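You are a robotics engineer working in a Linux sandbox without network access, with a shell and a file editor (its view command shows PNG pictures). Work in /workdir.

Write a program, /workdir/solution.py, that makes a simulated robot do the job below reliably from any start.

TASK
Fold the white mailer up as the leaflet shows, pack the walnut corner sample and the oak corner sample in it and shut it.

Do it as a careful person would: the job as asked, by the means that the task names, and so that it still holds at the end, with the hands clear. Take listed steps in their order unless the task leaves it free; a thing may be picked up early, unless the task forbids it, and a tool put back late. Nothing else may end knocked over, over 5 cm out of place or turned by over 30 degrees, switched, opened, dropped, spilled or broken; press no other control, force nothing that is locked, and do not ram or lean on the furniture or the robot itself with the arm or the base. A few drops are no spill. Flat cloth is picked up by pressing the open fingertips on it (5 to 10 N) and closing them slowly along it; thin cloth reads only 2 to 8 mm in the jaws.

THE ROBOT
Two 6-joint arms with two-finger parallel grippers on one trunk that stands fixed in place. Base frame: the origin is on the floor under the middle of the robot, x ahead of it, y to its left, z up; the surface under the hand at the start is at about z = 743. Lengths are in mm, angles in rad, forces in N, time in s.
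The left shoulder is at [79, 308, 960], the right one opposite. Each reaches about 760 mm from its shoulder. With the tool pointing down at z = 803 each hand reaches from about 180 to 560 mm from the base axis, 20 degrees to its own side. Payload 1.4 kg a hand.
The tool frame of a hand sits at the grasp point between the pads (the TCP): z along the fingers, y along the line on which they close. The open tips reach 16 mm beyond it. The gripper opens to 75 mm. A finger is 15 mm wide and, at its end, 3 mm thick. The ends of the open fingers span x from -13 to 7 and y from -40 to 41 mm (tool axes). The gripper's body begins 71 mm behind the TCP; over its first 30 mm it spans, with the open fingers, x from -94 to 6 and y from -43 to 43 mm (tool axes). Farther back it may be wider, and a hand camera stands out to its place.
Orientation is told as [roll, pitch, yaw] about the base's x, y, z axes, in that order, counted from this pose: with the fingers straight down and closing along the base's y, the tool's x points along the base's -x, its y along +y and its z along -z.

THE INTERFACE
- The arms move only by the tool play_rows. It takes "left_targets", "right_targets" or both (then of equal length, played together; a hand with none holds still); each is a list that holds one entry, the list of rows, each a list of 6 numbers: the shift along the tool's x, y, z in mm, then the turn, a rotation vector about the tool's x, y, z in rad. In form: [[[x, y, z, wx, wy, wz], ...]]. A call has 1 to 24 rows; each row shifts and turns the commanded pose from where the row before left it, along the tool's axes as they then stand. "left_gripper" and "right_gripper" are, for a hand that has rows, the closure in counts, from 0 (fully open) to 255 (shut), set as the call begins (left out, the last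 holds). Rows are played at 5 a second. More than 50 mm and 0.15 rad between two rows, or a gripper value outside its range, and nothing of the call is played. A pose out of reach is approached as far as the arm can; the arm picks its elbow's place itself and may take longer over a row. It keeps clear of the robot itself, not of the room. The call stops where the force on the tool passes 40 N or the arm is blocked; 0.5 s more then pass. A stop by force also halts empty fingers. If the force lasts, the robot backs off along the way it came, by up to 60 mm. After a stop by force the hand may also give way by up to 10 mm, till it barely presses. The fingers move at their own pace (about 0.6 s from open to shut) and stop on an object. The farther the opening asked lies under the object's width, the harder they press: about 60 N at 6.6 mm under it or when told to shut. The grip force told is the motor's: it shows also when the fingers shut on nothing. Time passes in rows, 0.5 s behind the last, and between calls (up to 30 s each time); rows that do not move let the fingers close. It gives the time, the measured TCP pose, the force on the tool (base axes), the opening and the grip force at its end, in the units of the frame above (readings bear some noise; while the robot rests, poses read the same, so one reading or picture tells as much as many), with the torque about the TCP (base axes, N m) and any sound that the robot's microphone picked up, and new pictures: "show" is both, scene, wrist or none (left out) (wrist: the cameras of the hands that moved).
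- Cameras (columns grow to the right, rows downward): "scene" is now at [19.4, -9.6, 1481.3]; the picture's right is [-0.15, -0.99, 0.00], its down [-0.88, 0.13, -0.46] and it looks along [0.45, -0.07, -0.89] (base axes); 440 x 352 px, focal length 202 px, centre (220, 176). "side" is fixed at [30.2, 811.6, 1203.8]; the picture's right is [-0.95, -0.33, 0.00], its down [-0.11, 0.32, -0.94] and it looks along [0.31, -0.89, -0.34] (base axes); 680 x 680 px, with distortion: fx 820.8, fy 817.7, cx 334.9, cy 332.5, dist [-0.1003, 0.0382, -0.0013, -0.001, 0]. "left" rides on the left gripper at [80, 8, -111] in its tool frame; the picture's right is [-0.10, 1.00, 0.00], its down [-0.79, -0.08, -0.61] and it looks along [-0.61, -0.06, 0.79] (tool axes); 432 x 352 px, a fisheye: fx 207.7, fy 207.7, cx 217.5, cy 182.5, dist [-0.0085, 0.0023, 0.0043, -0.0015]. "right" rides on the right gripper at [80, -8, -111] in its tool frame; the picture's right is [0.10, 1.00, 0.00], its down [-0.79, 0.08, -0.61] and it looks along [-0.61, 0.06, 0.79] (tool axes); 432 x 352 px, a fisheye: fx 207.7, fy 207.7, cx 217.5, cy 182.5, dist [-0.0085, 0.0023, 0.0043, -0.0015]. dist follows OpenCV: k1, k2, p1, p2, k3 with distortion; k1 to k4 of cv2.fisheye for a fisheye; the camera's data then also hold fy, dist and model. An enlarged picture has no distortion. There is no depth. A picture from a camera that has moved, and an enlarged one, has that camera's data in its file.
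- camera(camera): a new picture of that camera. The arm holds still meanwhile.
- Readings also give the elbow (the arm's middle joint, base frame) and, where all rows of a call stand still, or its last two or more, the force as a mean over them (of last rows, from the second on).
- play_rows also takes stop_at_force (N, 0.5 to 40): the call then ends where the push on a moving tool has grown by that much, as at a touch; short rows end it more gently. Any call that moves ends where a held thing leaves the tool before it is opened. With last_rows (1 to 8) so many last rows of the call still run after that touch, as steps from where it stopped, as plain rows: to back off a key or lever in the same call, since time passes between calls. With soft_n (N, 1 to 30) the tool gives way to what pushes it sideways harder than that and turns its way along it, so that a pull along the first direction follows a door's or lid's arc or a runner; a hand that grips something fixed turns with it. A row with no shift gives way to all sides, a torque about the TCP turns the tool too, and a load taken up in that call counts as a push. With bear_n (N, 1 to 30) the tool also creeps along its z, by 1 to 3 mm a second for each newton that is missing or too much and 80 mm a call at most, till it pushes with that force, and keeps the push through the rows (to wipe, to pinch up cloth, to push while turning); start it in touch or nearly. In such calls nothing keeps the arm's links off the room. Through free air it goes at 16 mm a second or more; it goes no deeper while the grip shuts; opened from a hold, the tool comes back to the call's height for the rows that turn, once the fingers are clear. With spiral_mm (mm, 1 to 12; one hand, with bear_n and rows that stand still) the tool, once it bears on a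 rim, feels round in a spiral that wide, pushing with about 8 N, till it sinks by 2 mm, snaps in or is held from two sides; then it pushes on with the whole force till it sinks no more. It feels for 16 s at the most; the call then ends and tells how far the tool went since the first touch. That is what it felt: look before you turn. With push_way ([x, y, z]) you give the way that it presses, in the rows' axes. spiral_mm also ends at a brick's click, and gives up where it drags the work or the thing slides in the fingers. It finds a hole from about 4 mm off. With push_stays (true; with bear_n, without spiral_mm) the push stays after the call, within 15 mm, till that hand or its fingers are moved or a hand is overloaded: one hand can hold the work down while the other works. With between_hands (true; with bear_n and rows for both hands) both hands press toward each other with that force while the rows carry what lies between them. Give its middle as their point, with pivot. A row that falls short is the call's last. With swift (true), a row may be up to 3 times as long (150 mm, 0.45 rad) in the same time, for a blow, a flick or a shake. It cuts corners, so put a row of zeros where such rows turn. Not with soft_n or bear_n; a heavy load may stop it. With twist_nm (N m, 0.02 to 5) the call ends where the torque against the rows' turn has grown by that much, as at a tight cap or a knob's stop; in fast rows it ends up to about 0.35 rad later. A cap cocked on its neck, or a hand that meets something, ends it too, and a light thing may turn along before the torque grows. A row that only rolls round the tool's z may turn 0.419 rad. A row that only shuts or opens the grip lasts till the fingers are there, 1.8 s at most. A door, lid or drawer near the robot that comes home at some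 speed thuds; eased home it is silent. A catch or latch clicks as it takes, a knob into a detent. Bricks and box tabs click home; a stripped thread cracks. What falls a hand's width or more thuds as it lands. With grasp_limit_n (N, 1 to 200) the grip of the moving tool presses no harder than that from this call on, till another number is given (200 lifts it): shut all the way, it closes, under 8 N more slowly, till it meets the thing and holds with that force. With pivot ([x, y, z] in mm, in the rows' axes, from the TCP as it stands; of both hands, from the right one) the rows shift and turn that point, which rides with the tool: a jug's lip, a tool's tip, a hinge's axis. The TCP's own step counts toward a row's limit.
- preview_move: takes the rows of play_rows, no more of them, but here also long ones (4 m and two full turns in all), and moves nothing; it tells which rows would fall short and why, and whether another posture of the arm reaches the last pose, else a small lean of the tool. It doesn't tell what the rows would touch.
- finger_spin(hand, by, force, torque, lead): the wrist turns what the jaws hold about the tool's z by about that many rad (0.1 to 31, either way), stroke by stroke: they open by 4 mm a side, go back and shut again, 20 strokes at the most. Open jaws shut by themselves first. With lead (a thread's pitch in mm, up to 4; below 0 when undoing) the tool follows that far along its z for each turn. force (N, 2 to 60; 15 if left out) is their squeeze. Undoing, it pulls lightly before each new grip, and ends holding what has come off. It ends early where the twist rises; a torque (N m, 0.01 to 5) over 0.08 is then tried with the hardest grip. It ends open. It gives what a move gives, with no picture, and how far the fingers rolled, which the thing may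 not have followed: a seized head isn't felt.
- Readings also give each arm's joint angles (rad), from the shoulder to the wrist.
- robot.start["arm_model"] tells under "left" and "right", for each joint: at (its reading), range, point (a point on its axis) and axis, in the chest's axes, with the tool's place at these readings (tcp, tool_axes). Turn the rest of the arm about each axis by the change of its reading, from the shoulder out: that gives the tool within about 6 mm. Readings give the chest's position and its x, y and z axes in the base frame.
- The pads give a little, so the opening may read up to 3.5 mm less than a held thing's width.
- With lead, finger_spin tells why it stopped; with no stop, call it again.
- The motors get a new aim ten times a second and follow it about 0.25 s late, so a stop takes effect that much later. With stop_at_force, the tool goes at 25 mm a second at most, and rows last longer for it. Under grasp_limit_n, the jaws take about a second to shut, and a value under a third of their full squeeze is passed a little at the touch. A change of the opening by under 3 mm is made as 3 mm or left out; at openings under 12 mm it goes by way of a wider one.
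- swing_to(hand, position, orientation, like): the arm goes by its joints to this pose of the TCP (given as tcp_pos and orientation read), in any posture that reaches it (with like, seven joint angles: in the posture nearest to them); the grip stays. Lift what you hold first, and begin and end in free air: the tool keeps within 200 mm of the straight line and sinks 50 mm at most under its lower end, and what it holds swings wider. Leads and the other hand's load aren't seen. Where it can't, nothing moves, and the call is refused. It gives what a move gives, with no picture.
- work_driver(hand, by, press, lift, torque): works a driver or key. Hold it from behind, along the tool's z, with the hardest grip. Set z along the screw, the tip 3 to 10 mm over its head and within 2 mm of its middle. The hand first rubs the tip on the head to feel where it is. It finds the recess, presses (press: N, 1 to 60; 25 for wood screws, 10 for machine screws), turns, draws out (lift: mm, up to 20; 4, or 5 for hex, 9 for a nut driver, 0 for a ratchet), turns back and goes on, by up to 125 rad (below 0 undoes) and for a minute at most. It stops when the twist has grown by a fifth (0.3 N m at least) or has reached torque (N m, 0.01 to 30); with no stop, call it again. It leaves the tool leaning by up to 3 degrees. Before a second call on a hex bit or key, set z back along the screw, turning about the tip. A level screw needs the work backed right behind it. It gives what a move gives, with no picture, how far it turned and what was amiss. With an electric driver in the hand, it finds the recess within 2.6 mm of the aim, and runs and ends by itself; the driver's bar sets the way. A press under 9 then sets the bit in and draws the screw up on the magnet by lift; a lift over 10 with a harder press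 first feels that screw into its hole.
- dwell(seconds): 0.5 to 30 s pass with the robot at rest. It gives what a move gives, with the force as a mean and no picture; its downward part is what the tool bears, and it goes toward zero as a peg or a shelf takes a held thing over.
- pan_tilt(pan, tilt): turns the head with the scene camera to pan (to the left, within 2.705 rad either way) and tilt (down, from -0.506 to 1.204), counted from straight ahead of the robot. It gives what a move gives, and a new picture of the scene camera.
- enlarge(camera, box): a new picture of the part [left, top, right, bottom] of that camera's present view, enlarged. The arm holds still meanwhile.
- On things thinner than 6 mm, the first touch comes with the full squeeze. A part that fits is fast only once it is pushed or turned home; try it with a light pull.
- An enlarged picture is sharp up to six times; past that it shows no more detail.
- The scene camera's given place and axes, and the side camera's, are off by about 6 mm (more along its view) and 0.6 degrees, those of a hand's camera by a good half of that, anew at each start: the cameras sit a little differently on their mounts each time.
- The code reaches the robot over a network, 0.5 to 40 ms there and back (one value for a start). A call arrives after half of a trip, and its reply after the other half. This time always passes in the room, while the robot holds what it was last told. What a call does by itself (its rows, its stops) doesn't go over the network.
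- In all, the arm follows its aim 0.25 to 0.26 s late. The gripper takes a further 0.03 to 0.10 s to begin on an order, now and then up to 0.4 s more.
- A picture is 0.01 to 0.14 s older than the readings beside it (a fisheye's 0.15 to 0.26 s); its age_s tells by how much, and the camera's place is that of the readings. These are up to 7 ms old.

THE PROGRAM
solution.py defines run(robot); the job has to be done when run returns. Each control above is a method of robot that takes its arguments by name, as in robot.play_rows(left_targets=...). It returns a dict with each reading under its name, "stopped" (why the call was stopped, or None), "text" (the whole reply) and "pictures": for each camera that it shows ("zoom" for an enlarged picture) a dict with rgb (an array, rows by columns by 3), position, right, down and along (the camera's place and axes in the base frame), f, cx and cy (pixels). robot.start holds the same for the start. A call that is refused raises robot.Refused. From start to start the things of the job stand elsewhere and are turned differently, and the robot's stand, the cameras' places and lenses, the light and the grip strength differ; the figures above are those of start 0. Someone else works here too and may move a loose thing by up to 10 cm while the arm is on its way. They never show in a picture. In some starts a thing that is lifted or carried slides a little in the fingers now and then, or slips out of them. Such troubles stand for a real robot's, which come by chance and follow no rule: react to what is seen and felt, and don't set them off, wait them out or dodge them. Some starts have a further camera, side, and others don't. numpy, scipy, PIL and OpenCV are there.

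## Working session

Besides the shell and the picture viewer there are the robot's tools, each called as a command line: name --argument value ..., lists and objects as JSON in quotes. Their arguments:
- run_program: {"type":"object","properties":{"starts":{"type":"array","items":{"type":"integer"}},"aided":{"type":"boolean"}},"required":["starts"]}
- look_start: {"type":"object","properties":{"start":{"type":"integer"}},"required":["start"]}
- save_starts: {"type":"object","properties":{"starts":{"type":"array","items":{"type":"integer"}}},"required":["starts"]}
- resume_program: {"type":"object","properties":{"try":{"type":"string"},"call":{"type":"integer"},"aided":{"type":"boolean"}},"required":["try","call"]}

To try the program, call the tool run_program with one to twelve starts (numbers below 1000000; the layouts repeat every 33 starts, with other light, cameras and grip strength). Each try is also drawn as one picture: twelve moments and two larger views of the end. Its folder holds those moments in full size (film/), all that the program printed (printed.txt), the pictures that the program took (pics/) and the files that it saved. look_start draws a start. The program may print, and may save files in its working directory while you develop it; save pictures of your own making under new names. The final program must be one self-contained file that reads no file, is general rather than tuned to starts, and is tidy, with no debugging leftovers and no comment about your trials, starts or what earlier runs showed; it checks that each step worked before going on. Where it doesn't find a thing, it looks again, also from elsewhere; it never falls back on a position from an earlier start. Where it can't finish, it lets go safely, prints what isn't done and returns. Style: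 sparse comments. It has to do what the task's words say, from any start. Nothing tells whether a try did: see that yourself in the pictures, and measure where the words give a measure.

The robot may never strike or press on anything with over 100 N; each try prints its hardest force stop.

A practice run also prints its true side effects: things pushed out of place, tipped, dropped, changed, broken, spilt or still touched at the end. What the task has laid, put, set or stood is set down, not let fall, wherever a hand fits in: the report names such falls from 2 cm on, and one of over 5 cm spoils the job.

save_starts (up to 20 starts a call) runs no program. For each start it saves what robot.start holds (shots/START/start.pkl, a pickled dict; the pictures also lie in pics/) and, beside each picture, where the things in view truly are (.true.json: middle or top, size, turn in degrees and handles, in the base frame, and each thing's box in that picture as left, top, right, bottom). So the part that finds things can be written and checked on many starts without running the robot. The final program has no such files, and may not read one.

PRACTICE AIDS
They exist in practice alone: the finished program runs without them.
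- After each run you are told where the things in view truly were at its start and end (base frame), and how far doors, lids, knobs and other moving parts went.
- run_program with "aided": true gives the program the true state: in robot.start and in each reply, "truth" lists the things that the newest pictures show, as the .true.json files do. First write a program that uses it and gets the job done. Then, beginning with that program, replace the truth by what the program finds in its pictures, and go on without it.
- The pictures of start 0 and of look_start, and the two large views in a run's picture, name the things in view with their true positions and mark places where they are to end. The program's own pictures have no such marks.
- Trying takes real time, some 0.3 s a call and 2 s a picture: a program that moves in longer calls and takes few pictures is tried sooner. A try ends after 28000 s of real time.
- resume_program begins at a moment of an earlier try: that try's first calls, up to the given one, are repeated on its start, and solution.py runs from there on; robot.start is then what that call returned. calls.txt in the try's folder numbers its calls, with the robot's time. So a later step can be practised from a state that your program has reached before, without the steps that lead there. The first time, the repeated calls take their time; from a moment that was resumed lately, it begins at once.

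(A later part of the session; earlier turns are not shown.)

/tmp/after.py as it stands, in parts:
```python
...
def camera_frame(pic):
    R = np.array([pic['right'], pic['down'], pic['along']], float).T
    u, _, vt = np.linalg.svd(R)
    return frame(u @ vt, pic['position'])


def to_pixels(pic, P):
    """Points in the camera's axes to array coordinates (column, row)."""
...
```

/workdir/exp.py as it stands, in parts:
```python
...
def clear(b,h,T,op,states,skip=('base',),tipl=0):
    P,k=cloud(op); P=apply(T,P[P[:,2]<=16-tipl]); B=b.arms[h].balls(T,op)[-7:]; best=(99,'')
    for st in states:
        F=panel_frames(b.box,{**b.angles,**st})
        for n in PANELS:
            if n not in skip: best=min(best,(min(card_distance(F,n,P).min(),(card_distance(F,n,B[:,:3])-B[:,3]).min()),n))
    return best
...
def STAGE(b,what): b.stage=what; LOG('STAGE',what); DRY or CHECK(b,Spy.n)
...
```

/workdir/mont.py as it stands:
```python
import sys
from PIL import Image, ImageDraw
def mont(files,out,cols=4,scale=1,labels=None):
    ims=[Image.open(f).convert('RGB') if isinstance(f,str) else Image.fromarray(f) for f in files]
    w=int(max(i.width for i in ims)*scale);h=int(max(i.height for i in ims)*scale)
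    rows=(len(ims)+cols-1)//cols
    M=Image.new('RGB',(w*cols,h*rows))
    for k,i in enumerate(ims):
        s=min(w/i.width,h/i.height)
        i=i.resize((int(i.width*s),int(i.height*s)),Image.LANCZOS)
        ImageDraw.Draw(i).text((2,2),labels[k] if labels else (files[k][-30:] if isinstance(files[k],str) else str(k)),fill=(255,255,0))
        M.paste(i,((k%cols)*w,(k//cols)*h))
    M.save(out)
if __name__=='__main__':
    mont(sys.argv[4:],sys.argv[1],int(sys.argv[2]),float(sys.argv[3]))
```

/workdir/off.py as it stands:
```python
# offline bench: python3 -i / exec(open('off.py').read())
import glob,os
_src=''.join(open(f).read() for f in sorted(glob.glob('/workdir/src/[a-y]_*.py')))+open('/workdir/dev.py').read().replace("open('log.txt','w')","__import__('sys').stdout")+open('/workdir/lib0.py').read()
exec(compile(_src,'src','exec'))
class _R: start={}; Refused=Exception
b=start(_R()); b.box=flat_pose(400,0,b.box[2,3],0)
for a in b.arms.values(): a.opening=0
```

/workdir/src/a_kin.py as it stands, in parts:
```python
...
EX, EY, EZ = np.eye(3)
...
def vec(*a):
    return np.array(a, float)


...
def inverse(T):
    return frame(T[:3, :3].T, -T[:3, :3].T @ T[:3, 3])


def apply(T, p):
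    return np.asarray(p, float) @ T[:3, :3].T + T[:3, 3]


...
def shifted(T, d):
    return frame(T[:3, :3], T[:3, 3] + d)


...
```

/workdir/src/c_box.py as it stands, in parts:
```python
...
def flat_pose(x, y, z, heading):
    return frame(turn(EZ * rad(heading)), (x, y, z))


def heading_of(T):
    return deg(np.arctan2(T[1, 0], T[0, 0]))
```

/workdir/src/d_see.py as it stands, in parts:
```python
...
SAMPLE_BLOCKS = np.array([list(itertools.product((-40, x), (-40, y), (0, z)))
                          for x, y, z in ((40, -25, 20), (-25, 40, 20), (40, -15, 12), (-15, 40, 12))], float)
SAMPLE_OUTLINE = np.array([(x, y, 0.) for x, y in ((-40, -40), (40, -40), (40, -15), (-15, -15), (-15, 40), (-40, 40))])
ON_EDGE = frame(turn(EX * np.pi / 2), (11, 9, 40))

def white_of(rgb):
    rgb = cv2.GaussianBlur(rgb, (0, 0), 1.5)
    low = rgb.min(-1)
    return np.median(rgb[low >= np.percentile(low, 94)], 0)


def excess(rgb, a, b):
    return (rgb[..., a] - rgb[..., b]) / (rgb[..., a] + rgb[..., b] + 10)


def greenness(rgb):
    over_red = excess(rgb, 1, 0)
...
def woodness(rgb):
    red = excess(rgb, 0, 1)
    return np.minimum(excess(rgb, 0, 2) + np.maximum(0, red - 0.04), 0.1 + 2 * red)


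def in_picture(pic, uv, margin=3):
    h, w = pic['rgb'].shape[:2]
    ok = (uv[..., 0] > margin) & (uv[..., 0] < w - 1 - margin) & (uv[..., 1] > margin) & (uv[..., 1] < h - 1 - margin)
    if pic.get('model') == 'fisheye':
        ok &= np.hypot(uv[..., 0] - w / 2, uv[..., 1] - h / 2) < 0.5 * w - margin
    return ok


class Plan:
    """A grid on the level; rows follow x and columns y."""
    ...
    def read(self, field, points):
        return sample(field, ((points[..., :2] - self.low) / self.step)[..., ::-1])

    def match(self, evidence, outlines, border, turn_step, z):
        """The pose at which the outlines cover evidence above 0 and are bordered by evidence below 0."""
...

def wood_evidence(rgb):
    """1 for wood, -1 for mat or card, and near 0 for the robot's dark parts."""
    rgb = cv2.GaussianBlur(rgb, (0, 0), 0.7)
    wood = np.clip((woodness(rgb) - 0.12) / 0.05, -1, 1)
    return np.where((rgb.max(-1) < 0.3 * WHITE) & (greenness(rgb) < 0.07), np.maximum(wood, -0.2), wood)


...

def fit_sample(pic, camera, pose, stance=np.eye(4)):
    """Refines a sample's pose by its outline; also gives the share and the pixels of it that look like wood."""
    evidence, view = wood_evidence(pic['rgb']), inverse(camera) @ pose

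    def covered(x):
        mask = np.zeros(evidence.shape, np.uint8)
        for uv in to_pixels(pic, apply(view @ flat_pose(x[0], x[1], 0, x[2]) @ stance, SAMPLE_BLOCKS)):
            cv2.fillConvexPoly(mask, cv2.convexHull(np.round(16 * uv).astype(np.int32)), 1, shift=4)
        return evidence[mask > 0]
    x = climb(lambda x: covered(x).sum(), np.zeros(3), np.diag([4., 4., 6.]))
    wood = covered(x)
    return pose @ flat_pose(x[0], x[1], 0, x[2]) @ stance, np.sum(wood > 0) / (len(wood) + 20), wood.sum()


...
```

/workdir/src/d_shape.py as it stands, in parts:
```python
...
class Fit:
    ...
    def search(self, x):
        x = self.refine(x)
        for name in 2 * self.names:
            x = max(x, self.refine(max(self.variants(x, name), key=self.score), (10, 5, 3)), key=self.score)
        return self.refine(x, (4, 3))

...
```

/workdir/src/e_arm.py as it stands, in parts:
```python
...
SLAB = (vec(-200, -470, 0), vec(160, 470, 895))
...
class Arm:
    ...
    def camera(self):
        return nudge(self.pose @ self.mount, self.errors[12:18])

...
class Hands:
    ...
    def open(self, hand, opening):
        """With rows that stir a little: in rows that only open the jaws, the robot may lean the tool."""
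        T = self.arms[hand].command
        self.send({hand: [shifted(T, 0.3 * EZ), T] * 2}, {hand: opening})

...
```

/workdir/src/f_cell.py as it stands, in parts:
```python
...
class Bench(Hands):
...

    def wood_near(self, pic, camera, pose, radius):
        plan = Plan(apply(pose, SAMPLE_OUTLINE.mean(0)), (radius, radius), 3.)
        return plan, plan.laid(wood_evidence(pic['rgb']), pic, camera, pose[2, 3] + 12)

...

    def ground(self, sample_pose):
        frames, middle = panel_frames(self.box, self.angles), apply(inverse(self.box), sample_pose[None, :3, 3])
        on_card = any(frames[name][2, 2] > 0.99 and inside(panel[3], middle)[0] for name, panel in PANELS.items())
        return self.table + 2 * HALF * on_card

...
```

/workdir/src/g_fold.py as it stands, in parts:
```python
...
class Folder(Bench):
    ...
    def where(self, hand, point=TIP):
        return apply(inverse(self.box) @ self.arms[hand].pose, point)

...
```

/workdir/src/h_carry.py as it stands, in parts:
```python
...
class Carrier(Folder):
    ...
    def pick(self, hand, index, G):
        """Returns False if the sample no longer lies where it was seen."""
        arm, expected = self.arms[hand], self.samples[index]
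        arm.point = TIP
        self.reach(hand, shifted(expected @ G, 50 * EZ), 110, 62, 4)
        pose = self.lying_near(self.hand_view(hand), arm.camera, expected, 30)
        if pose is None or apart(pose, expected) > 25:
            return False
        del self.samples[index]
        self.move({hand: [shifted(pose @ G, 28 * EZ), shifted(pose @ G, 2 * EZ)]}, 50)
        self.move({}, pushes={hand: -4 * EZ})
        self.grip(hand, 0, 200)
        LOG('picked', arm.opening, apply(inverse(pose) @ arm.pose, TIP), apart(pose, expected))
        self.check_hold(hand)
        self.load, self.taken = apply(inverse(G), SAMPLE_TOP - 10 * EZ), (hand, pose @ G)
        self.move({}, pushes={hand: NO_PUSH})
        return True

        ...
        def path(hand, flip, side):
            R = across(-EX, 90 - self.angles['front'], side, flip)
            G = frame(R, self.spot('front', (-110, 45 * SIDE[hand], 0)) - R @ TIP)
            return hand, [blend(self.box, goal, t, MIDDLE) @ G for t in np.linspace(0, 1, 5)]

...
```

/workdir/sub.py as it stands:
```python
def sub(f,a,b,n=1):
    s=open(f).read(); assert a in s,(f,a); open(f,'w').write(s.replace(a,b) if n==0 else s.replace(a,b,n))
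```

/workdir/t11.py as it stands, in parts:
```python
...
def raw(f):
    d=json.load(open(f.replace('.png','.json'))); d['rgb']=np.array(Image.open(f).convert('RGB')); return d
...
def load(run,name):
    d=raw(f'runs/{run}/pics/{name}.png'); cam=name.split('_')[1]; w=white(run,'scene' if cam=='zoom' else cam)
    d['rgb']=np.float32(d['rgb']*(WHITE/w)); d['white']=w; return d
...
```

```bash
cd /workdir && sed -n 1,14p src/d_shape.py; sed -n 154,208p src/f_cell.py; grep -n "WHITE" src/*.py | cut -c1-200; cat > t13.py <<'E'
exec(open('t11.py').read().split("if __name__")[0])
runs=[os.path.basename(r) for n in (146,147,158,159) for r in sorted(glob.glob(f'runs/{n}_*'))]
rows={c:[] for c in ('scene','left','right')}
for run in runs:
    for cam in rows:
        fs=[f for f in sorted(glob.glob(f'runs/{run}/pics/*_{cam}.png')) if '/000_' not in f]
        if not fs: continue
        p=raw(fs[0]); w=white_of(p['rgb'])
        if cam=='scene':
            pts=np.array([(x,y,SLAB[1][2]) for x in np.linspace(60,SLAB[1][0]-10,6) for y in np.linspace(-200,200,21) if abs(y)>50])
            uv=to_pixels(p,apply(inverse(camera_frame(p)),pts)); g=cv2.GaussianBlur(np.float32(p['rgb']),(0,0),2)
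            uv=uv[in_picture(p,uv)].astype(int); s=np.median(g[uv[:,1],uv[:,0]],0)
        else: s=np.median(cv2.GaussianBlur(np.float32(p['rgb']),(0,0),2)[290:345,170:260].reshape(-1,3),0)
        rows[cam].append((*w,*s,int(run.split('start')[1])))
for cam,r in rows.items():
    r=np.array(r); w,s=r[:,:3],r[:,3:6]; ok=w.max(1)<248
    q=np.log(w/s); q-=q[:,1:2]
    print(cam,ok.sum(),len(r),'ratio',q[ok].mean(0),q[ok].std(0),'cast',np.log(w/w[:,1:2])[ok].mean(0),np.log(w/w[:,1:2])[ok].std(0))
    for x,y in zip(r[~ok],q[~ok]):
        if x[1]>250: print('   ',x.round().astype(int),y.round(2))
E
python3 t13.py
```

```text
def card_evidence(rgb, unknown):
    """How much each pixel looks like the card's white face, and how much like one of its brown cut edges."""
    rgb = cv2.GaussianBlur(rgb, (0, 0), 0.8)
    brown = (rgb[..., 0] - rgb[..., 2]) / (rgb[..., 0] + rgb[..., 2] + 100)
    line = np.clip(cv2.morphologyEx(brown, cv2.MORPH_TOPHAT, np.ones((9, 9))) / 0.06 - 0.3, 0, 1.5)
    tint = np.maximum(greenness(rgb) / 0.085, cv2.morphologyEx(woodness(rgb), cv2.MORPH_OPEN, np.ones((5, 5))) / 0.15)
    face = np.minimum(np.clip(3 - 3 * tint, -1, 1), np.clip(rgb.max(-1) / (0.1 * WHITE) - 3, 0.3, 1) * ~unknown)
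    return face, (line - 0.2) * ~unknown


def cut_edges(outline):
    ends = np.stack([outline, np.roll(outline, -1, 0)], 1)
    normals = np.array([np.cross(EZ, unit(b - a)) for a, b in ends])
    cut = ~np.any([inside(panel[3], ends.mean(1) + 0.5 * normals) for panel in PANELS.values()], 0)
    def find_blank(self):
        """Finds the flat blank with the head camera; this also levels that camera and gives the board's height."""
        for pan in (0., 0.3, -0.3):
            self.turn_head(pan)
            pose, share = match_blank(self.overview(), self.head, self.table)
            if share < 0.5:
                continue
            view, good = fit_rim([self.close_up(apply(pose, RIM))], inverse(self.head) @ pose, (16, 10, 5, 3))
            if good < 120:
                continue
            pose = self.head @ view
            parts = (RIM[:, 0] > 125, (RIM[:, 0] < 125) & (RIM[:, 1] > 0), (RIM[:, 0] < 125) & (RIM[:, 1] < 0))
            view, good = fit_rim([self.close_up(apply(pose, RIM[part]), 4) for part in parts], view, (5, 3, 3))
            pose = self.head @ view
            self.box = flat_pose(*pose[:3, 3], heading_of(pose))
            self.head_error = inverse(camera_frame(self.scene)) @ self.box @ inverse(view)
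            self.table = self.box[2, 3] - HALF
            LOG('blank', self.box[:3, 3], heading_of(self.box), share, good)
            return
        raise Trouble('the flat mailer was not found')

    def blank_cover(self, pose):
        return self.plan.filled([apply(pose, panel[3]) for panel in PANELS.values()])

    def survey(self):
        """Finds the board, and the leaflet's stand that leans back on it."""
        plan, pic, blank = self.plan, self.scene, self.blank_cover(self.box)
        seen = plan.laid(~self.hidden(pic, 15), pic, self.head, self.table) > 0.9
        green = plan.laid(greenness(cv2.GaussianBlur(pic['rgb'], (0, 0), 1)), pic, self.head, self.table) > 0.09
        green = cv2.morphologyEx(np.uint8(seen & green), cv2.MORPH_OPEN, np.ones((5, 5)))
        labels = cv2.connectedComponents(cv2.dilate(green | blank, np.ones((7, 7))))[1]
        board = (labels == np.median(labels[blank > 0])) & (green > 0)
        rim = plan.places[board & (plan.distance(board) > -6) & (plan.distance(~seen | blank) > 15)]
        turns = [turn(EZ * rad(a))[:2, :2] for a in range(-45, 45)]
        R = max(turns, key=lambda R: sum(np.sum(np.bincount(np.int32(v / 7 + 300)) ** 2) for v in (rim @ R).T))
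        places = plan.places[board] @ R
        half = np.ptp(places, axis=0) / 2
        pose = flat_pose(*R @ (places.min(0) + half), self.table, heading_of(R))
        self.off_board = plan.distance(plan.filled([apply(pose, rectangle(-half, half))]))
        rest = seen & (green == 0) & (self.off_board < -15) & (plan.distance(blank) > 15)
        rest &= plan.laid(woodness(pic['rgb']), pic, self.head, self.table) < 0.12
        disc = cv2.getStructuringElement(cv2.MORPH_ELLIPSE, (11, 11))
        stand = plan.places[cv2.morphologyEx(np.uint8(rest), cv2.MORPH_OPEN, disc) > 0]
        fence = [(half[0] + 40, y, z) for y in np.arange(-half[1], half[1], 15) for z in range(0, 400, 15)]
        fence += [(half[0] - 175 + x, s * (half[1] + 70), z)
                  for x in range(5, 175, 15) for z in range(0, 2 * x, 15) for s in (1, -1)]
        beside = [apply(pose, rectangle((half[0] - 175, s * (half[1] + 70)), (900, s * 1500))) for s in (1, -1)]
        self.off_fence = plan.distance(plan.filled(beside))
        outlines = []
        if len(stand):
            stand = apply(inverse(pose), np.c_[stand, np.full(len(stand), self.table)])
            ends = np.r_[stand[:, 1], np.sign(stand[:, 1].mean()) * half[1]]
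            low, high = (np.percentile(stand[:, 0], 0.5) - 3, ends.min()), (half[0], ends.max())
            fence += [(low[0] + z / 2, y, z) for y in np.arange(high[1], low[1], -10) for z in range(0, 280, 10)]
            outlines = [apply(pose, rectangle(low, high))]
src/d_see.py:1:WHITE = 200.
src/d_see.py:81:    evidence = plan.laid(1. * (~green & (pic['rgb'].min(-1) > 0.6 * WHITE)) - green, pic, camera, z)
src/d_see.py:89:    return np.where((rgb.max(-1) < 0.3 * WHITE) & (greenness(rgb) < 0.07), np.maximum(wood, -0.2), wood)
src/d_shape.py:7:    face = np.minimum(np.clip(3 - 3 * tint, -1, 1), np.clip(rgb.max(-1) / (0.1 * WHITE) - 3, 0.3, 1) * ~unknown)
src/f_cell.py:36:        return {**pic, 'rgb': np.float32(pic['rgb'] * (WHITE / white))}
scene 37 48 ratio [ 0.  0. -0.] [0. 0. 0.] cast [ 0.   0.  -0.1] [0.1 0.  0. ]
    [254 254 248  95  92  86  63] [-0.  0.  0.]
    [254 254 252  89  88  81 105] [-0.   0.   0.1]
    [253 252 218  79  77  65 149] [-0.  0.  0.]
    [254 254 252  98  93  80 341] [-0.1  0.   0.1]
left 36 48 ratio [-0.  0.  0.] [0. 0. 0.] cast [ 0.   0.  -0.1] [0.1 0.  0.1]
    [235 253 245  42  42  38 105] [-0.1  0.   0.1]
    [239 253 249  61  60  57 108] [-0.1  0.   0. ]
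    [254 252 227  51  45  40 114] [-0.1  0.   0. ]
    [254 254 249  55  55  47 332] [0.  0.  0.1]
    [255 255 255  67  64  61 337] [-0.1  0.   0.1]
    [255 255 228  66  61  55 340] [-0.1  0.  -0. ]
right 31 48 ratio [-0.  0.  0.] [0. 0. 0.] cast [ 0.   0.  -0.1] [0.1 0.  0.1]
    [254 251 231  43  42  38  62] [-0.  0.  0.]
    [255 255 254  42  43  40  64] [0.  0.  0.1]
    [254 254 219  42  38  31 114] [-0.1  0.   0.1]
    [255 255 241  53  51  43 124] [-0.1  0.   0.1]
    [255 254 211  44  45  36 138] [0.  0.  0.1]
    [255 255 244  46  43  37 331] [-0.1  0.   0.1]
    [255 255 255  56  53  49 335] [-0.1  0.   0.1]
    [255 254 223  49  43  36 337] [-0.1  0.   0. ]
```

```bash
cd /workdir && sed -i 's/q=np.log(w\/s); q-=q\[:,1:2\]/q=100*np.log(w\/s); q-=q[:,1:2].copy()/; s/np.log(w\/w\[:,1:2\])/100*np.log(w\/w[:,1:2])/g' t13.py && python3 t13.py; sed -n 105,117p src/f_cell.py; grep -n "^SLAB" src/*.py
```

```text
scene 37 48 ratio [ 0.4  0.  -3.5] [2.4 0.  3.1] cast [ 4.1  0.  -9.3] [5.3 0.  4.4]
    [254 254 248  95  92  86  63] [-4.  0.  4.]
    [254 254 252  89  88  81 105] [-1.2  0.   7.7]
    [253 252 218  79  77  65 149] [-2.6  0.   3.1]
    [254 254 252  98  93  80 341] [-6.3  0.  14.2]
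left 36 48 ratio [-1.9  0.   0.6] [2.5 0.  3.9] cast [ 3.3  0.  -9.2] [5.5 0.  6.5]
    [235 253 245  42  42  38 105] [-7.2  0.   7.3]
    [239 253 249  61  60  57 108] [-6.  0.  4.]
    [254 252 227  51  45  40 114] [-10.1   0.    2.8]
    [254 254 249  55  55  47 332] [ 0.   0.  14.8]
    [255 255 255  67  64  61 337] [-4.7  0.   5.5]
    [255 255 228  66  61  55 340] [-8.2  0.  -0.4]
right 31 48 ratio [-1.6  0.   2.9] [2.9 0.  3.5] cast [ 1.8  0.  -9. ] [6.1 0.  5.2]
    [254 251 231  43  42  38  62] [-0.4  0.   2.3]
    [255 255 254  42  43  40  64] [2.9 0.  8.1]
    [254 254 219  42  38  31 114] [-9.8  0.   5.2]
    [255 255 241  53  51  43 124] [-4.7  0.  10.5]
    [255 254 211  44  45  36 138] [2.2 0.  4.9]
    [255 255 244  46  43  37 331] [-7.9  0.   9.9]
    [255 255 255  56  53  49 335] [-6.7  0.   7.7]
    [255 254 223  49  43  36 337] [-13.3   0.    3.2]
    def look_from_side(self):
        """From above, a lid that is ajar has the outline of a shut one."""
        arm = self.arms['left']
        arm.point = TIP
        self.travel('left', self.box @ frame(tool_axes(90, 65, 90), (0, 265, 195)), opening=0)
        whole = self.hand_view('left')
        pic = self.balanced('lid', self.robot.enlarge(camera='left', box=[108, 0, 324, 176])['pictures']['zoom'])
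        camera = arm.camera @ inverse(camera_frame(whole)) @ camera_frame(pic)
        fixed = [name for name in self.angles if name not in ('lid', 'tuck')]
        _, angles, agreement = Fit(pic, camera, self.cluttered(pic, camera), self.box, self.angles, fixed).solve()
        if agreement > 0.6:
            self.angles.update(angles)

src/e_arm.py:11:SLAB = (vec(-200, -470, 0), vec(160, 470, 895))
```

```bash
cd /workdir && python3 - <<'E'
import glob,re,numpy as np
H,P=[],[]
for f in glob.glob('runs/1[2-5][0-9]_*/log.txt'):
    L=open(f).read().split('\n')
    for i,l in enumerate(L):
        m=re.match(r'\[(\d+)\] sample \[(.*)\] (\S+) (\S+) (\S+)',l)
        if m:
            prev=[x for x in L[:i] if 'RELAX' not in x and 'CROWD' not in x][-1]
            (P if re.search(r'\] (shift|pack) ',prev) else H).append((float(m[4]),float(m[5]),f[5:-8],m[1],m[2]))
for n,A in (('find',H),('pick',P)):
    a=np.array([x[:2] for x in A]); print(n,len(a),np.percentile(a,[1,5,25,50],axis=0).T)
    for x in sorted(A,key=lambda x:x[1]):
        if x[1]<.86 or x[0]<.53: print('  ',x)
E
```

```text
find 455 [[0.5708 0.61   0.66   0.69  ]
 [0.8386 0.95   0.96   0.97  ]]
   (0.46, 0.52, '121_start17', '733', ' 195.  -596.   740.1')
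   (0.37, 0.75, '121_start17', '736', ' 136.  -578.   740.1')
   (0.55, 0.76, '146_start50', '634', ' 179.5 -519.5  762.5')
   (0.55, 0.76, '146_start50', '668', ' 179.5 -519.5  762.5')
   (0.56, 0.79, '146_start50', '138', ' 179.3 -519.3  762.9')
pick 155 [[0.1342 0.527  0.64   0.69  ]
 [0.1434 0.77   0.915  0.95  ]]
   (0.01, 0.02, '121_start17', '758', ' 499.8 -159.4  743.1')
   (0.0, 0.03, '121_start17', '771', '479.  -15.9 743.1')
   (0.24, 0.24, '134_start1', '61', ' 489.2 -267.7  767.2')
   (0.49, 0.61, '146_start50', '676', ' 197.2 -529.1  762.5')
   (0.44, 0.71, '146_start63', '61', ' 386.5 -501.   748.1')
   (0.32, 0.72, '122_start27', '62', ' 239.6 -342.2  752.9')
   (0.56, 0.76, '121_start17', '801', '370.1 -73.5 743.1')
   (0.65, 0.77, '146_start62', '61', '590.  193.7 739.4')
   (0.71, 0.77, '146_start50', '118', '405.8 -33.5 765.9')
   (0.72, 0.78, '146_start62', '89', '409.2 -43.5 742.4')
   (0.69, 0.78, '146_start65', '87', '573.  206.5 733.9')
   (0.66, 0.79, '146_start57', '89', '619.6 254.4 741.9')
   (0.69, 0.8, '138_start10', '88', '445.7 367.7 739.8')
   (0.71, 0.8, '138_start7', '91', '412.6 -41.8 737.2')
   (0.72, 0.81, '138_start8', '134', ' 390.8 -112.3  740.4')
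   (0.7, 0.81, '146_start50', '689', ' 226.6 -485.2  762.5')
   (0.3, 0.81, '146_start45', '615', '673.6 190.5 745.4')
   (0.69, 0.81, '146_start64', '61', ' 449.6 -351.4  753.1')
   (0.71, 0.81, '138_start7', '709', ' 225.  -394.   732.6')
   (0.68, 0.82, '146_start65', '62', ' 458.  -421.   733.9')
   (0.7, 0.83, '134_start1', '72', ' 437.8 -250.2  767.2')
   (0.71, 0.84, '138_start8', '116', '408.6 -53.2 740.4')
   (0.72, 0.85, '134_start19', '79', '448.5 435.8 739.8')
   (0.52, 0.93, '134_start3', '623', ' 313.  -407.   739.1')
```

```bash
cd /workdir && python3 - <<'E'
from sub import sub
sub('src/d_see.py','''def white_of(rgb):
    rgb = cv2.GaussianBlur(rgb, (0, 0), 1.5)
    low = rgb.min(-1)
    return np.median(rgb[low >= np.percentile(low, 94)], 0)
''','''def white_of(rgb):
    """Where the card is overexposed, the robot's own grey at the picture's foot gives its hue."""
    rgb = cv2.GaussianBlur(rgb, (0, 0), 1.5)
    low = rgb.min(-1)
    white, grey = np.median(rgb[low >= np.percentile(low, 94)], 0), np.median(rgb[-70:-27, 155:280], (0, 1))
    clipped = white > 247
    if np.ptp(grey) < 0.4 * grey.mean():
        scale = (white / grey).max() if clipped.all() else (white / grey)[~clipped].mean()
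        white = np.where(clipped, np.maximum(white, scale * grey), white)
    return white
''')
sub('src/d_see.py','def wood_evidence(rgb):','def wood_evidence(rgb, limit=0.14):')
sub('src/d_see.py','(woodness(rgb) - 0.12) / 0.05','(woodness(rgb) - limit) / 0.05')
sub('src/d_see.py','def fit_sample(pic, camera, pose, stance=np.eye(4)):','def fit_sample(evidence, pic, camera, pose, stance=np.eye(4)):')
sub('src/d_see.py',"evidence, view = wood_evidence(pic['rgb']), inverse(camera) @ pose","view = inverse(camera) @ pose")
sub('src/d_see.py','''    wood = covered(x)
    return pose @ flat_pose(x[0], x[1], 0, x[2]) @ stance, np.sum(wood > 0) / (len(wood) + 20), wood.sum()''',
'''    wood = covered(x) > 0
    return pose @ flat_pose(x[0], x[1], 0, x[2]) @ stance, wood.sum() / (len(wood) + 20), wood.sum()''')
s=open('src/f_cell.py').read()
a,b=s.index('    def wood_near('),s.index('    def ground(')
s=s[:a]+'''    def wood_near(self, pic, camera, near, radius):
        """Shaded card is tinted too, so wood is told from it by the limit that outlines a sample best."""
        plan, matches = Plan(apply(near, SAMPLE_OUTLINE.mean(0)), [radius + 72] * 2, 3.), []
        for limit in (0.12, 0.19, 0.26):
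            evidence = wood_evidence(pic['rgb'], limit)
            laid = plan.laid(evidence, pic, camera, near[2, 3] + 12)
            matches.append((*plan.match(laid, [SAMPLE_OUTLINE], 12, 10, 0), evidence))
        best = max(score for _, score, _ in matches)
        return next(match for match in matches if match[1] > best - 0.06)

    def lying_near(self, pic, camera, near, radius=20, may_stand=True):
        pose, score, evidence = self.wood_near(pic, camera, near, radius)
        pose, share, pixels = fit_sample(evidence, pic, camera, shifted(pose, self.ground(pose) * EZ))
        LOG('sample', pose[:3, 3], heading_of(pose), score, share, pixels)
        if score < 0.5 or share < 0.65:
            return None
        upright = self.standing_near(pic, camera, near, 1.15 * pixels) if may_stand and share < 0.92 else None
        return pose if upright is None else upright

    def standing_near(self, pic, camera, near, least_pixels=0):
        """A sample that slipped out of the jaws may have landed on its edge."""
        plan, evidence = Plan(apply(near, SAMPLE_OUTLINE.mean(0)), (60, 60), 3.), self.wood_near(pic, camera, near, 20)[2]
        wood = plan.laid(evidence, pic, camera, near[2, 3] + 12) > 0
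        weights = 1e-6 + wood * (self.plan.read(self.off_board, plan.places) < 0)
        ray = vec(*np.average(plan.places.reshape(-1, 2), 0, weights.ravel()), self.table + 12) - camera[:3, 3]
        x, y, _ = camera[:3, 3] + ray * (1 + 16 / ray[2])
        fits = [fit_sample(evidence, pic, camera, flat_pose(x, y, self.ground(near), heading), ON_EDGE)
                for heading in range(0, 360, 30)]
        pose, share, pixels = max(fits, key=lambda fit: fit[1] ** 2 * fit[2])
        LOG('standing', pose[:3, 3], heading_of(pose), share, pixels)
        return pose if share > 0.8 and pixels > least_pixels else None

'''+s[b:]
open('src/f_cell.py','w').write(s)
sub('src/h_carry.py','arm.camera, expected, 30)','arm.camera, expected, 30, may_stand=False)')
E
cat > t14.py <<'E'
exec(open('t11.py').read().split("if __name__")[0])
out=[]
for run,name,tr in [('159_start337','148_right',(404,-49,751)),('159_start341','790_zoom',(408,-34,760)),('159_start341','788_scene',(408,-34,760)),('159_start333','715_zoom',(335,-445,741)),('159_start333','684_zoom',(335,-445,741)),('159_start333','721_right',(324,-439,741))]:
    p=load(run,name); b.box=flat_pose(0,900,tr[2],0); b.table=tr[2]-1.5
    print(run,name,p['white'])
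    b.off_board=-np.ones(b.plan.shape)
    b.lying_near(p,camera_frame(p),flat_pose(tr[0],tr[1],b.table,0),30)
    out+= [np.uint8(np.clip(p['rgb'],0,255)),np.dstack([np.uint8(127*(1+wood_evidence(p['rgb'])))]*3)]
mont(out,'m.png',4,.7)
E
python3 t14.py; grep -h "standing\|topple" runs/*/log.txt | head; grep -l "standing" runs/*/log.txt; ls runs/146_start50/pics/*.png | xargs -n1 basename | awk -F_ '$1>125 && $1<175' | tr '\n' ' '
```

```text
159_start337 148_right [299.3 264.1 223. ]
[45] sample [401.5 -50.3 749.5] 98.5 0.72 0.82 3451
[45] standing [434.1 -46.5 789.5] -84.75 0.94 2329
159_start341 790_zoom [303.1 284.9 252. ]
[45] sample [409.7 -33.1 758.5] 100.0 0.74 0.98 8484
159_start341 788_scene [303.1 284.9 252. ]
[45] sample [412.2 -33.2 758.5] 106.0 0.72 0.78 229
[45] standing [418.  -25.2 798.5] 54.0 0.74 172
159_start333 715_zoom [227. 219. 204.]
[45] sample [ 350.4 -452.5  739.5] -40.0 0.54 0.76 6092
[45] standing [ 323.6 -428.8  779.5] 75.0 0.94 6642
159_start333 684_zoom [227. 219. 204.]
[45] sample [ 351.2 -454.   739.5] -41.5 0.54 0.76 6067
[45] standing [ 324.4 -428.3  779.5] 73.5 0.94 6666
159_start333 721_right [225. 234. 210.]
[45] sample [ 342.8 -436.   739.5] -15.5 0.57 0.96 6428
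[742] standing [ 156.8 -575.3  780.1] 92.25 0.91 893.59
[742] topple right 38.0 [ 134.9 -603.1  812.1] [ 194.8 -600.8  812.1]
runs/121_start17/log.txt
130_scene.png 131_zoom.png 132_zoom.png 137_zoom.png 141_right.png 162_scene.png 163_zoom.png 164_zoom.png 166_zoom.png 173_zoom.png 
```

View /workdir/m.png

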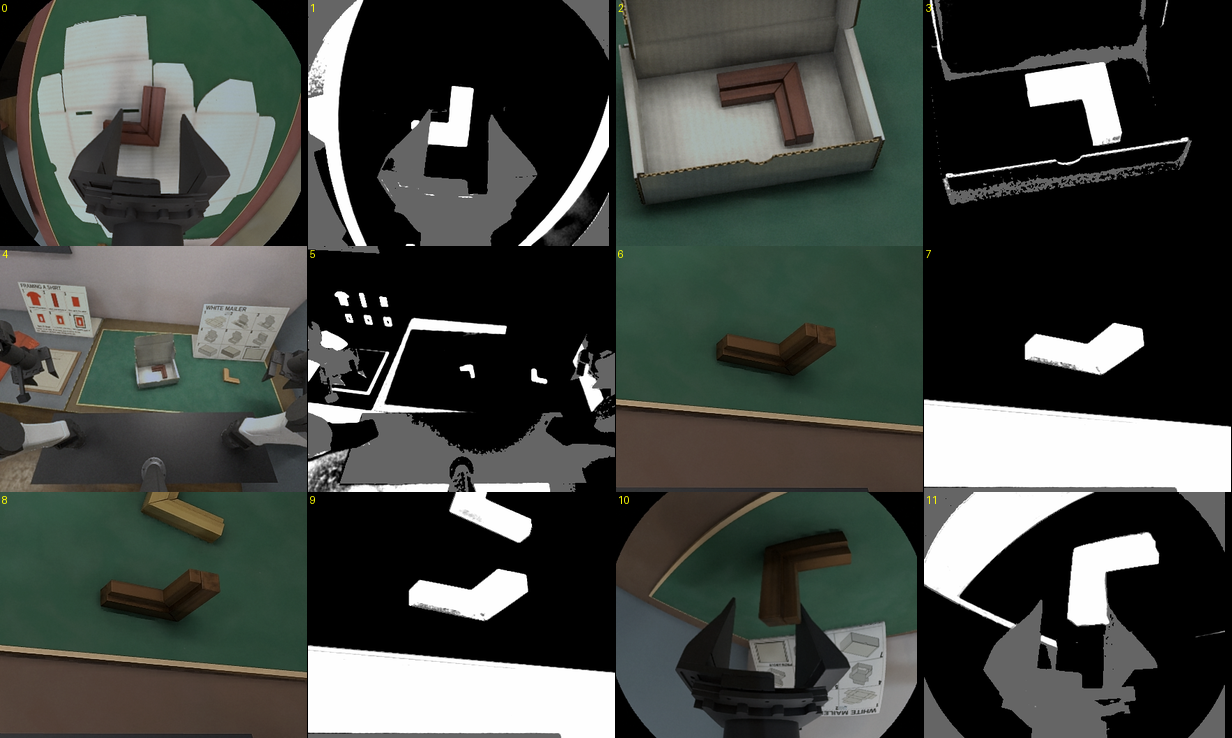

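```bash
cd /workdir && cat > t15.py <<'E'
exec(open('t11.py').read().split("if __name__")[0])
rng=np.random.default_rng(1); p0=load('159_start333','715_zoom'); C=camera_frame(p0); b.table=740.; b.box=flat_pose(0,900,741,0); b.off_board=-np.ones(b.plan.shape)
rec=[]
def LOG(*a): rec.append(a)
def paint(T,occl):
    p=dict(p0); q=apply(inverse(C),T[:3,3]); p['cx'],p['cy']=220-p['f']*q[0]/q[2],176-p['f']*q[1]/q[2]
    im=np.zeros((352,440,3),np.float32); im[:]=(45,80,60)
    for uv in to_pixels(p,apply(inverse(C)@T,SAMPLE_BLOCKS)): cv2.fillConvexPoly(im,cv2.convexHull(np.int32(16*uv)),(90,55,25),shift=4)
    if occl:
        w=im[...,0]>60; a=rng.uniform(0,6.28); d=np.cos(a)*np.indices(w.shape)[0]+np.sin(a)*np.indices(w.shape)[1]
        im[d>np.percentile(d[w],100-occl)]=rng.choice((40,170))
    p['rgb']=im; return p
for kind in ('stand','occl'):
    o=[]
    for k in range(45):
        F=flat_pose(rng.uniform(200,650),rng.uniform(-550,450),740,rng.uniform(0,360)); T=F@ON_EDGE if kind=='stand' else F
        p=paint(T,0 if kind=='stand' else rng.uniform(8,33))
        near,sc=b.plan.match(b.plan.laid(wood_evidence(p['rgb'])+1,p,C,752)-1,[SAMPLE_OUTLINE],15,15,740)
        rec.clear(); r=b.lying_near(p,C,near)
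        if r is None:
            r=b.standing_near(p,C,near); o.append(f'[g{sc:.2f} 2nd '+('none]' if r is None else f'{np.linalg.norm(r[:3,3]-T[:3,3]):.0f}mm]'))
        elif len(rec)==1: o.append(f'L{rec[0][4]:.2f}')
        else: o.append(f'({rec[0][4]:.2f} {rec[1][3]:.2f} x{rec[1][4]/rec[0][5]:.2f})')
    print(kind,*sorted(o))
E
time python3 t15.py
```

```text
stand (0.67 0.99 x1.16) (0.68 0.99 x1.07) (0.70 0.99 x1.17) (0.71 0.99 x1.13) (0.72 0.99 x1.03) (0.72 0.99 x1.18) (0.74 0.99 x1.06) (0.79 0.99 x1.07) (0.80 0.99 x1.03) (0.80 0.99 x1.26) (0.81 0.99 x1.17) (0.82 0.99 x1.25) (0.86 0.99 x1.13) (0.87 0.99 x1.07) (0.88 1.00 x1.26) (0.91 1.00 x1.16) L0.98 L0.99 [g0.38 2nd 1mm] [g0.42 2nd 0mm] [g0.42 2nd 0mm] [g0.43 2nd 0mm] [g0.43 2nd 0mm] [g0.45 2nd 0mm] [g0.45 2nd 0mm] [g0.47 2nd 0mm] [g0.47 2nd 0mm] [g0.48 2nd 0mm] [g0.48 2nd 0mm] [g0.49 2nd 0mm] [g0.49 2nd 0mm] [g0.49 2nd 0mm] [g0.50 2nd 0mm] [g0.51 2nd 0mm] [g0.51 2nd 0mm] [g0.51 2nd 0mm] [g0.52 2nd 0mm] [g0.52 2nd 0mm] [g0.52 2nd 0mm] [g0.55 2nd 0mm] [g0.55 2nd 0mm] [g0.55 2nd 0mm] [g0.57 2nd 0mm] [g0.60 2nd 0mm] [g0.60 2nd 0mm]
occl (0.68 0.75 x0.92) (0.69 0.69 x0.83) (0.69 0.76 x0.74) (0.69 0.81 x0.79) (0.71 0.64 x0.64) (0.71 0.69 x0.85) (0.71 0.72 x0.83) (0.73 0.82 x0.91) (0.73 0.96 x0.72) (0.74 0.72 x0.75) (0.74 0.74 x0.87) (0.74 0.80 x0.93) (0.76 0.76 x0.84) (0.77 0.74 x0.86) (0.77 0.82 x0.62) (0.77 0.98 x0.64) (0.78 0.93 x0.67) (0.79 0.92 x0.70) (0.79 0.94 x0.64) (0.80 0.84 x0.85) (0.81 0.63 x0.68) (0.81 0.91 x0.62) (0.81 0.91 x0.72) (0.81 0.92 x0.67) (0.82 0.69 x0.88) (0.82 0.75 x0.73) (0.82 0.81 x0.84) (0.82 0.86 x0.83) (0.83 0.84 x0.74) (0.84 0.73 x0.70) (0.85 0.76 x0.87) (0.86 0.85 x0.64) (0.86 0.87 x0.72) (0.86 0.89 x0.60) (0.87 0.82 x0.60) (0.88 0.79 x0.70) (0.88 0.98 x0.83) (0.89 0.66 x0.62) (0.89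 0.88 x0.65) (0.90 0.73 x0.82) (0.90 0.80 x0.94) (0.90 0.89 x0.95) (0.90 0.92 x0.68) (0.91 0.70 x0.78) (0.91 0.82 x0.64)
real	0m29.713s
user	0m27.702s
sys	0m0.108s
```

```bash
cd /workdir && python3 - <<'E'
from sub import sub
sub('src/f_cell.py',"self.standing_near(pic, camera, near, 1.15 * pixels) if may_stand and share < 0.92 else None","self.standing_near(pic, camera, near, share + 0.04, pixels) if may_stand and share < 0.9 else None")
sub('src/f_cell.py',"def standing_near(self, pic, camera, near, least_pixels=0):","def standing_near(self, pic, camera, near, least_share=0., least_pixels=0):")
sub('src/f_cell.py',"return pose if share > 0.8 and pixels > least_pixels else None","return pose if share > max(0.8, least_share) and pixels > least_pixels else None")
sub('src/f_cell.py',"""        plan, evidence = Plan(apply(near, SAMPLE_OUTLINE.mean(0)), (60, 60), 3.), self.wood_near(pic, camera, near, 20)[2]
""","""        plan = Plan(apply(near, SAMPLE_OUTLINE.mean(0)), (60, 60), 3.)
        evidence = self.wood_near(pic, camera, near, 20)[2]
""")
E
grep -h -A14 "STAGE lock the right" runs/14[68]_*/log.txt | grep "look" | grep "Router" | cut -c1-160 | head -20; echo; grep -h "look" runs/1[34][0-9]_*/log.txt | grep -E "![LR]outer" | cut -c1-200 | head; echo;  grep -c "STAGE lock the" runs/1[34][0-9]_*/log.txt | grep -v ":[012]$"; grep -h -B1 -A3 "TROUBLE.*lock_" runs/1[2-4][0-9]_*/log.txt | grep -E "TROUBLE|look" | cut -c1-220
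```

```text
[535] look (0,0,-0) q90 Rbe=77 Router=85 !Rbe=90
[404] look (0,0,-0) q91 Rbe=78 Router=86 !Rbe=89
[505] look (0,0,-0) q89 Rfe=93 Router=87
[520] look (0,0,-0) q90 Rfe=93 Rbe=76 Router=84 Rinner=12 !Rbe=91
[487] look (-0,1,-0) q90 Rbe=83 Router=86 Rinner=12 !Rbe=91
[468] look (-0,-0,0) q90 Router=87
[511] look (-0,0,-0) q87 Rfe=87 Rbe=78 Router=86 !Rbe=89
[459] look (-0,0,-0) q83 Router=79 Rinner=-24 !Rtop=-9 !Rinner=-14
[476] look (-3,41,-4) q89 Rfe=85 Router=49 Rinner=-3
[477] look (0,0,-0) q93 Rfe=85 Router=50 Rinner=-3
[478] look (-0,-1,0) q89 Rfe=85 Router=50 Rinner=-3
[494] look (6,-6,0) q90 Router=46 Rinner=1
[538] look (0,0,-0) q87 Rfe=93 Rbe=77 Router=84 Rinner=14 !Rbe=92

[536] look (-1,-37,11) q93 front=72 Louter=43 Linner=84 Rbe=70 Rinner=14 !Linner=16 !Ltop=29 !Louter=51
[537] look (1,0,-0) q94 front=68 Louter=43 Linner=105 Rinner=16 !Linner=16 !Ltop=29 !Louter=51
[538] look (-1,-0,0) q94 front=72 Louter=43 Linner=85 Rbe=70 Rinner=14 !Linner=16 !Ltop=29 !Louter=51
[422] look (-0,-10,2) q94 front=82 Lfe=81 Lbe=80 Louter=58 Linner=53 Rfe=73 !Linner=15 !Ltop=49 !Louter=51
[438] look (0,-0,0) q94 !Linner=15 !Ltop=49 !Louter=51
[429] look (5,1,0) q86 front=73 Louter=24 Linner=32 Rfe=87 !Rbe=102 !front=79 !Linner=16 !Louter=36
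[387] look (0,-1,-0) q82 front=85 back=91 Lfe=76 Lbe=85 Louter=95 Linner=-4 Rfe=109 !Lfe=89 !Louter=86 !Linner=17 !Rbe=124

runs/134_start19/log.txt:3
runs/134_start21/log.txt:4
runs/134_start27/log.txt:5
runs/138_start15/log.txt:3
runs/148_start114/log.txt:3
[415] look (0,-2,-0) q92 Lfe=81 Lbe=82 !Rbe=111 !Rfe=117 !Lfe=90 !Lbe=90
[506] TROUBLE the tabs did not click ['lock_left:2157', 'seat_side:1538']
[513] look (-10,-57,9) q89 front=72 back=69 Lfe=73 Lbe=73 Louter=50 Linner=87 Rfe=92 Rbe=58 Rinner=14 !Ltop=35 !Linner=17
[514] look (0,0,0) q93 front=72 back=69 Lfe=73 Lbe=75 Louter=50 Linner=87 Rbe=60 Rinner=13 !Rfe=92 !Ltop=35 !Linner=17
[515] look (0,-0,0) q91 front=72 back=69 Lfe=73 Lbe=73 Louter=50 Linner=86 Rfe=92 Rbe=58 Rinner=12 !Ltop=35 !Linner=17
[529] TROUBLE the tabs did not click ['lock_left:2182', 'seat_side:1550']
[536] look (-1,-37,11) q93 front=72 Louter=43 Linner=84 Rbe=70 Rinner=14 !Linner=16 !Ltop=29 !Louter=51
[537] look (1,0,-0) q94 front=68 Louter=43 Linner=105 Rinner=16 !Linner=16 !Ltop=29 !Louter=51
[538] look (-1,-0,0) q94 front=72 Louter=43 Linner=85 Rbe=70 Rinner=14 !Linner=16 !Ltop=29 !Louter=51
[415] TROUBLE a move was cut short ['lock_left:2181', 'roll_side:1521', 'move:875', '_spy_send:2462', 'send:840']
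[422] look (-0,-10,2) q94 front=82 Lfe=81 Lbe=80 Louter=58 Linner=53 Rfe=73 !Linner=15 !Ltop=49 !Louter=51
[552] TROUBLE a move was cut short ['lock_right:2200', 'seat_side:1543', 'squeeze_side:1536', 'move:875', '_spy_send:2462', 'send:840']
[559] look (9,19,1) q94 Rbe=86 Rinner=98
[572] look (0,-0,0) q93 !Rinner=109
[502] TROUBLE the tabs did not click ['lock_left:2182', 'seat_side:1550']
[509] look (9,-70,8) q83 front=69 back=55 Lbe=47 Louter=50 Linner=93 Rfe=97 Rinner=25 !Rinner=16
[510] look (-0,0,0) q89 front=69 back=54 Lbe=47 Louter=50 Rinner=25 !Rinner=16 !Rfe=98
[511] look (5,-0,-0) q85 front=65 back=60 Lfe=72 Lbe=46 Louter=50 Rfe=98 Rbe=74
[631] TROUBLE a move was cut short ['lock_right:2195', 'lift_side:2159', 'reach:1285', 'settle:886', '_spy_send:2462', 'send:840']
[638] look (0,0,-0) q88
[649] TROUBLE a move was cut short ['lock_right:2195', 'lift_side:2159', 'reach:1283', 'travel:950', 'move:875', '_spy_send:2462', 'send:840']
[657] look (-0,-0,0) q89
[667] TROUBLE a move was cut short ['lock_right:2195', 'lift_side:2159', 'reach:1283', 'travel:950', 'move:875', '_spy_send:2462', 'send:840']
[675] look (0,0,-0) q88
[431] TROUBLE the fingers slid off the side ['lock_left:2196', 'roll_side:1525']
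[438] look (1,1,2) q95 front=81 back=61 Lfe=80 Lbe=69 Louter=52 Linner=50 Rbe=69
[455] look (1,-0,0) q95
[509] TROUBLE the fingers slid off the side ['lock_left:2197', 'seat_side:1556', 'roll_side:1525']
[516] look (0,-3,1) q95 front=81 back=78 Louter=48 Linner=19 Rfe=78 Rbe=72 !Ltop=32 !Linner=79
[535] look (0,-0,0) q94 !Ltop=32
[586] TROUBLE the fingers slid off the side ['lock_left:2197', 'seat_side:1556', 'roll_side:1525']
[593] look (0,-4,0) q94 front=80 back=80 Lbe=46 Louter=48 Linner=29 Rfe=78 !Ltop=36 !Linner=78
[459] look (-0,0,-0) q83 Router=79 Rinner=-24 !Rtop=-9 !Rinner=-14
[465] TROUBLE the fingers slid off the side ['lock_right:2263', 'roll_side:1550']
[476] look (-3,41,-4) q89 Rfe=85 Router=49 Rinner=-3
[477] look (0,0,-0) q93 Rfe=85 Router=50 Rinner=-3
[478] look (-0,-1,0) q89 Rfe=85 Router=50 Rinner=-3
```

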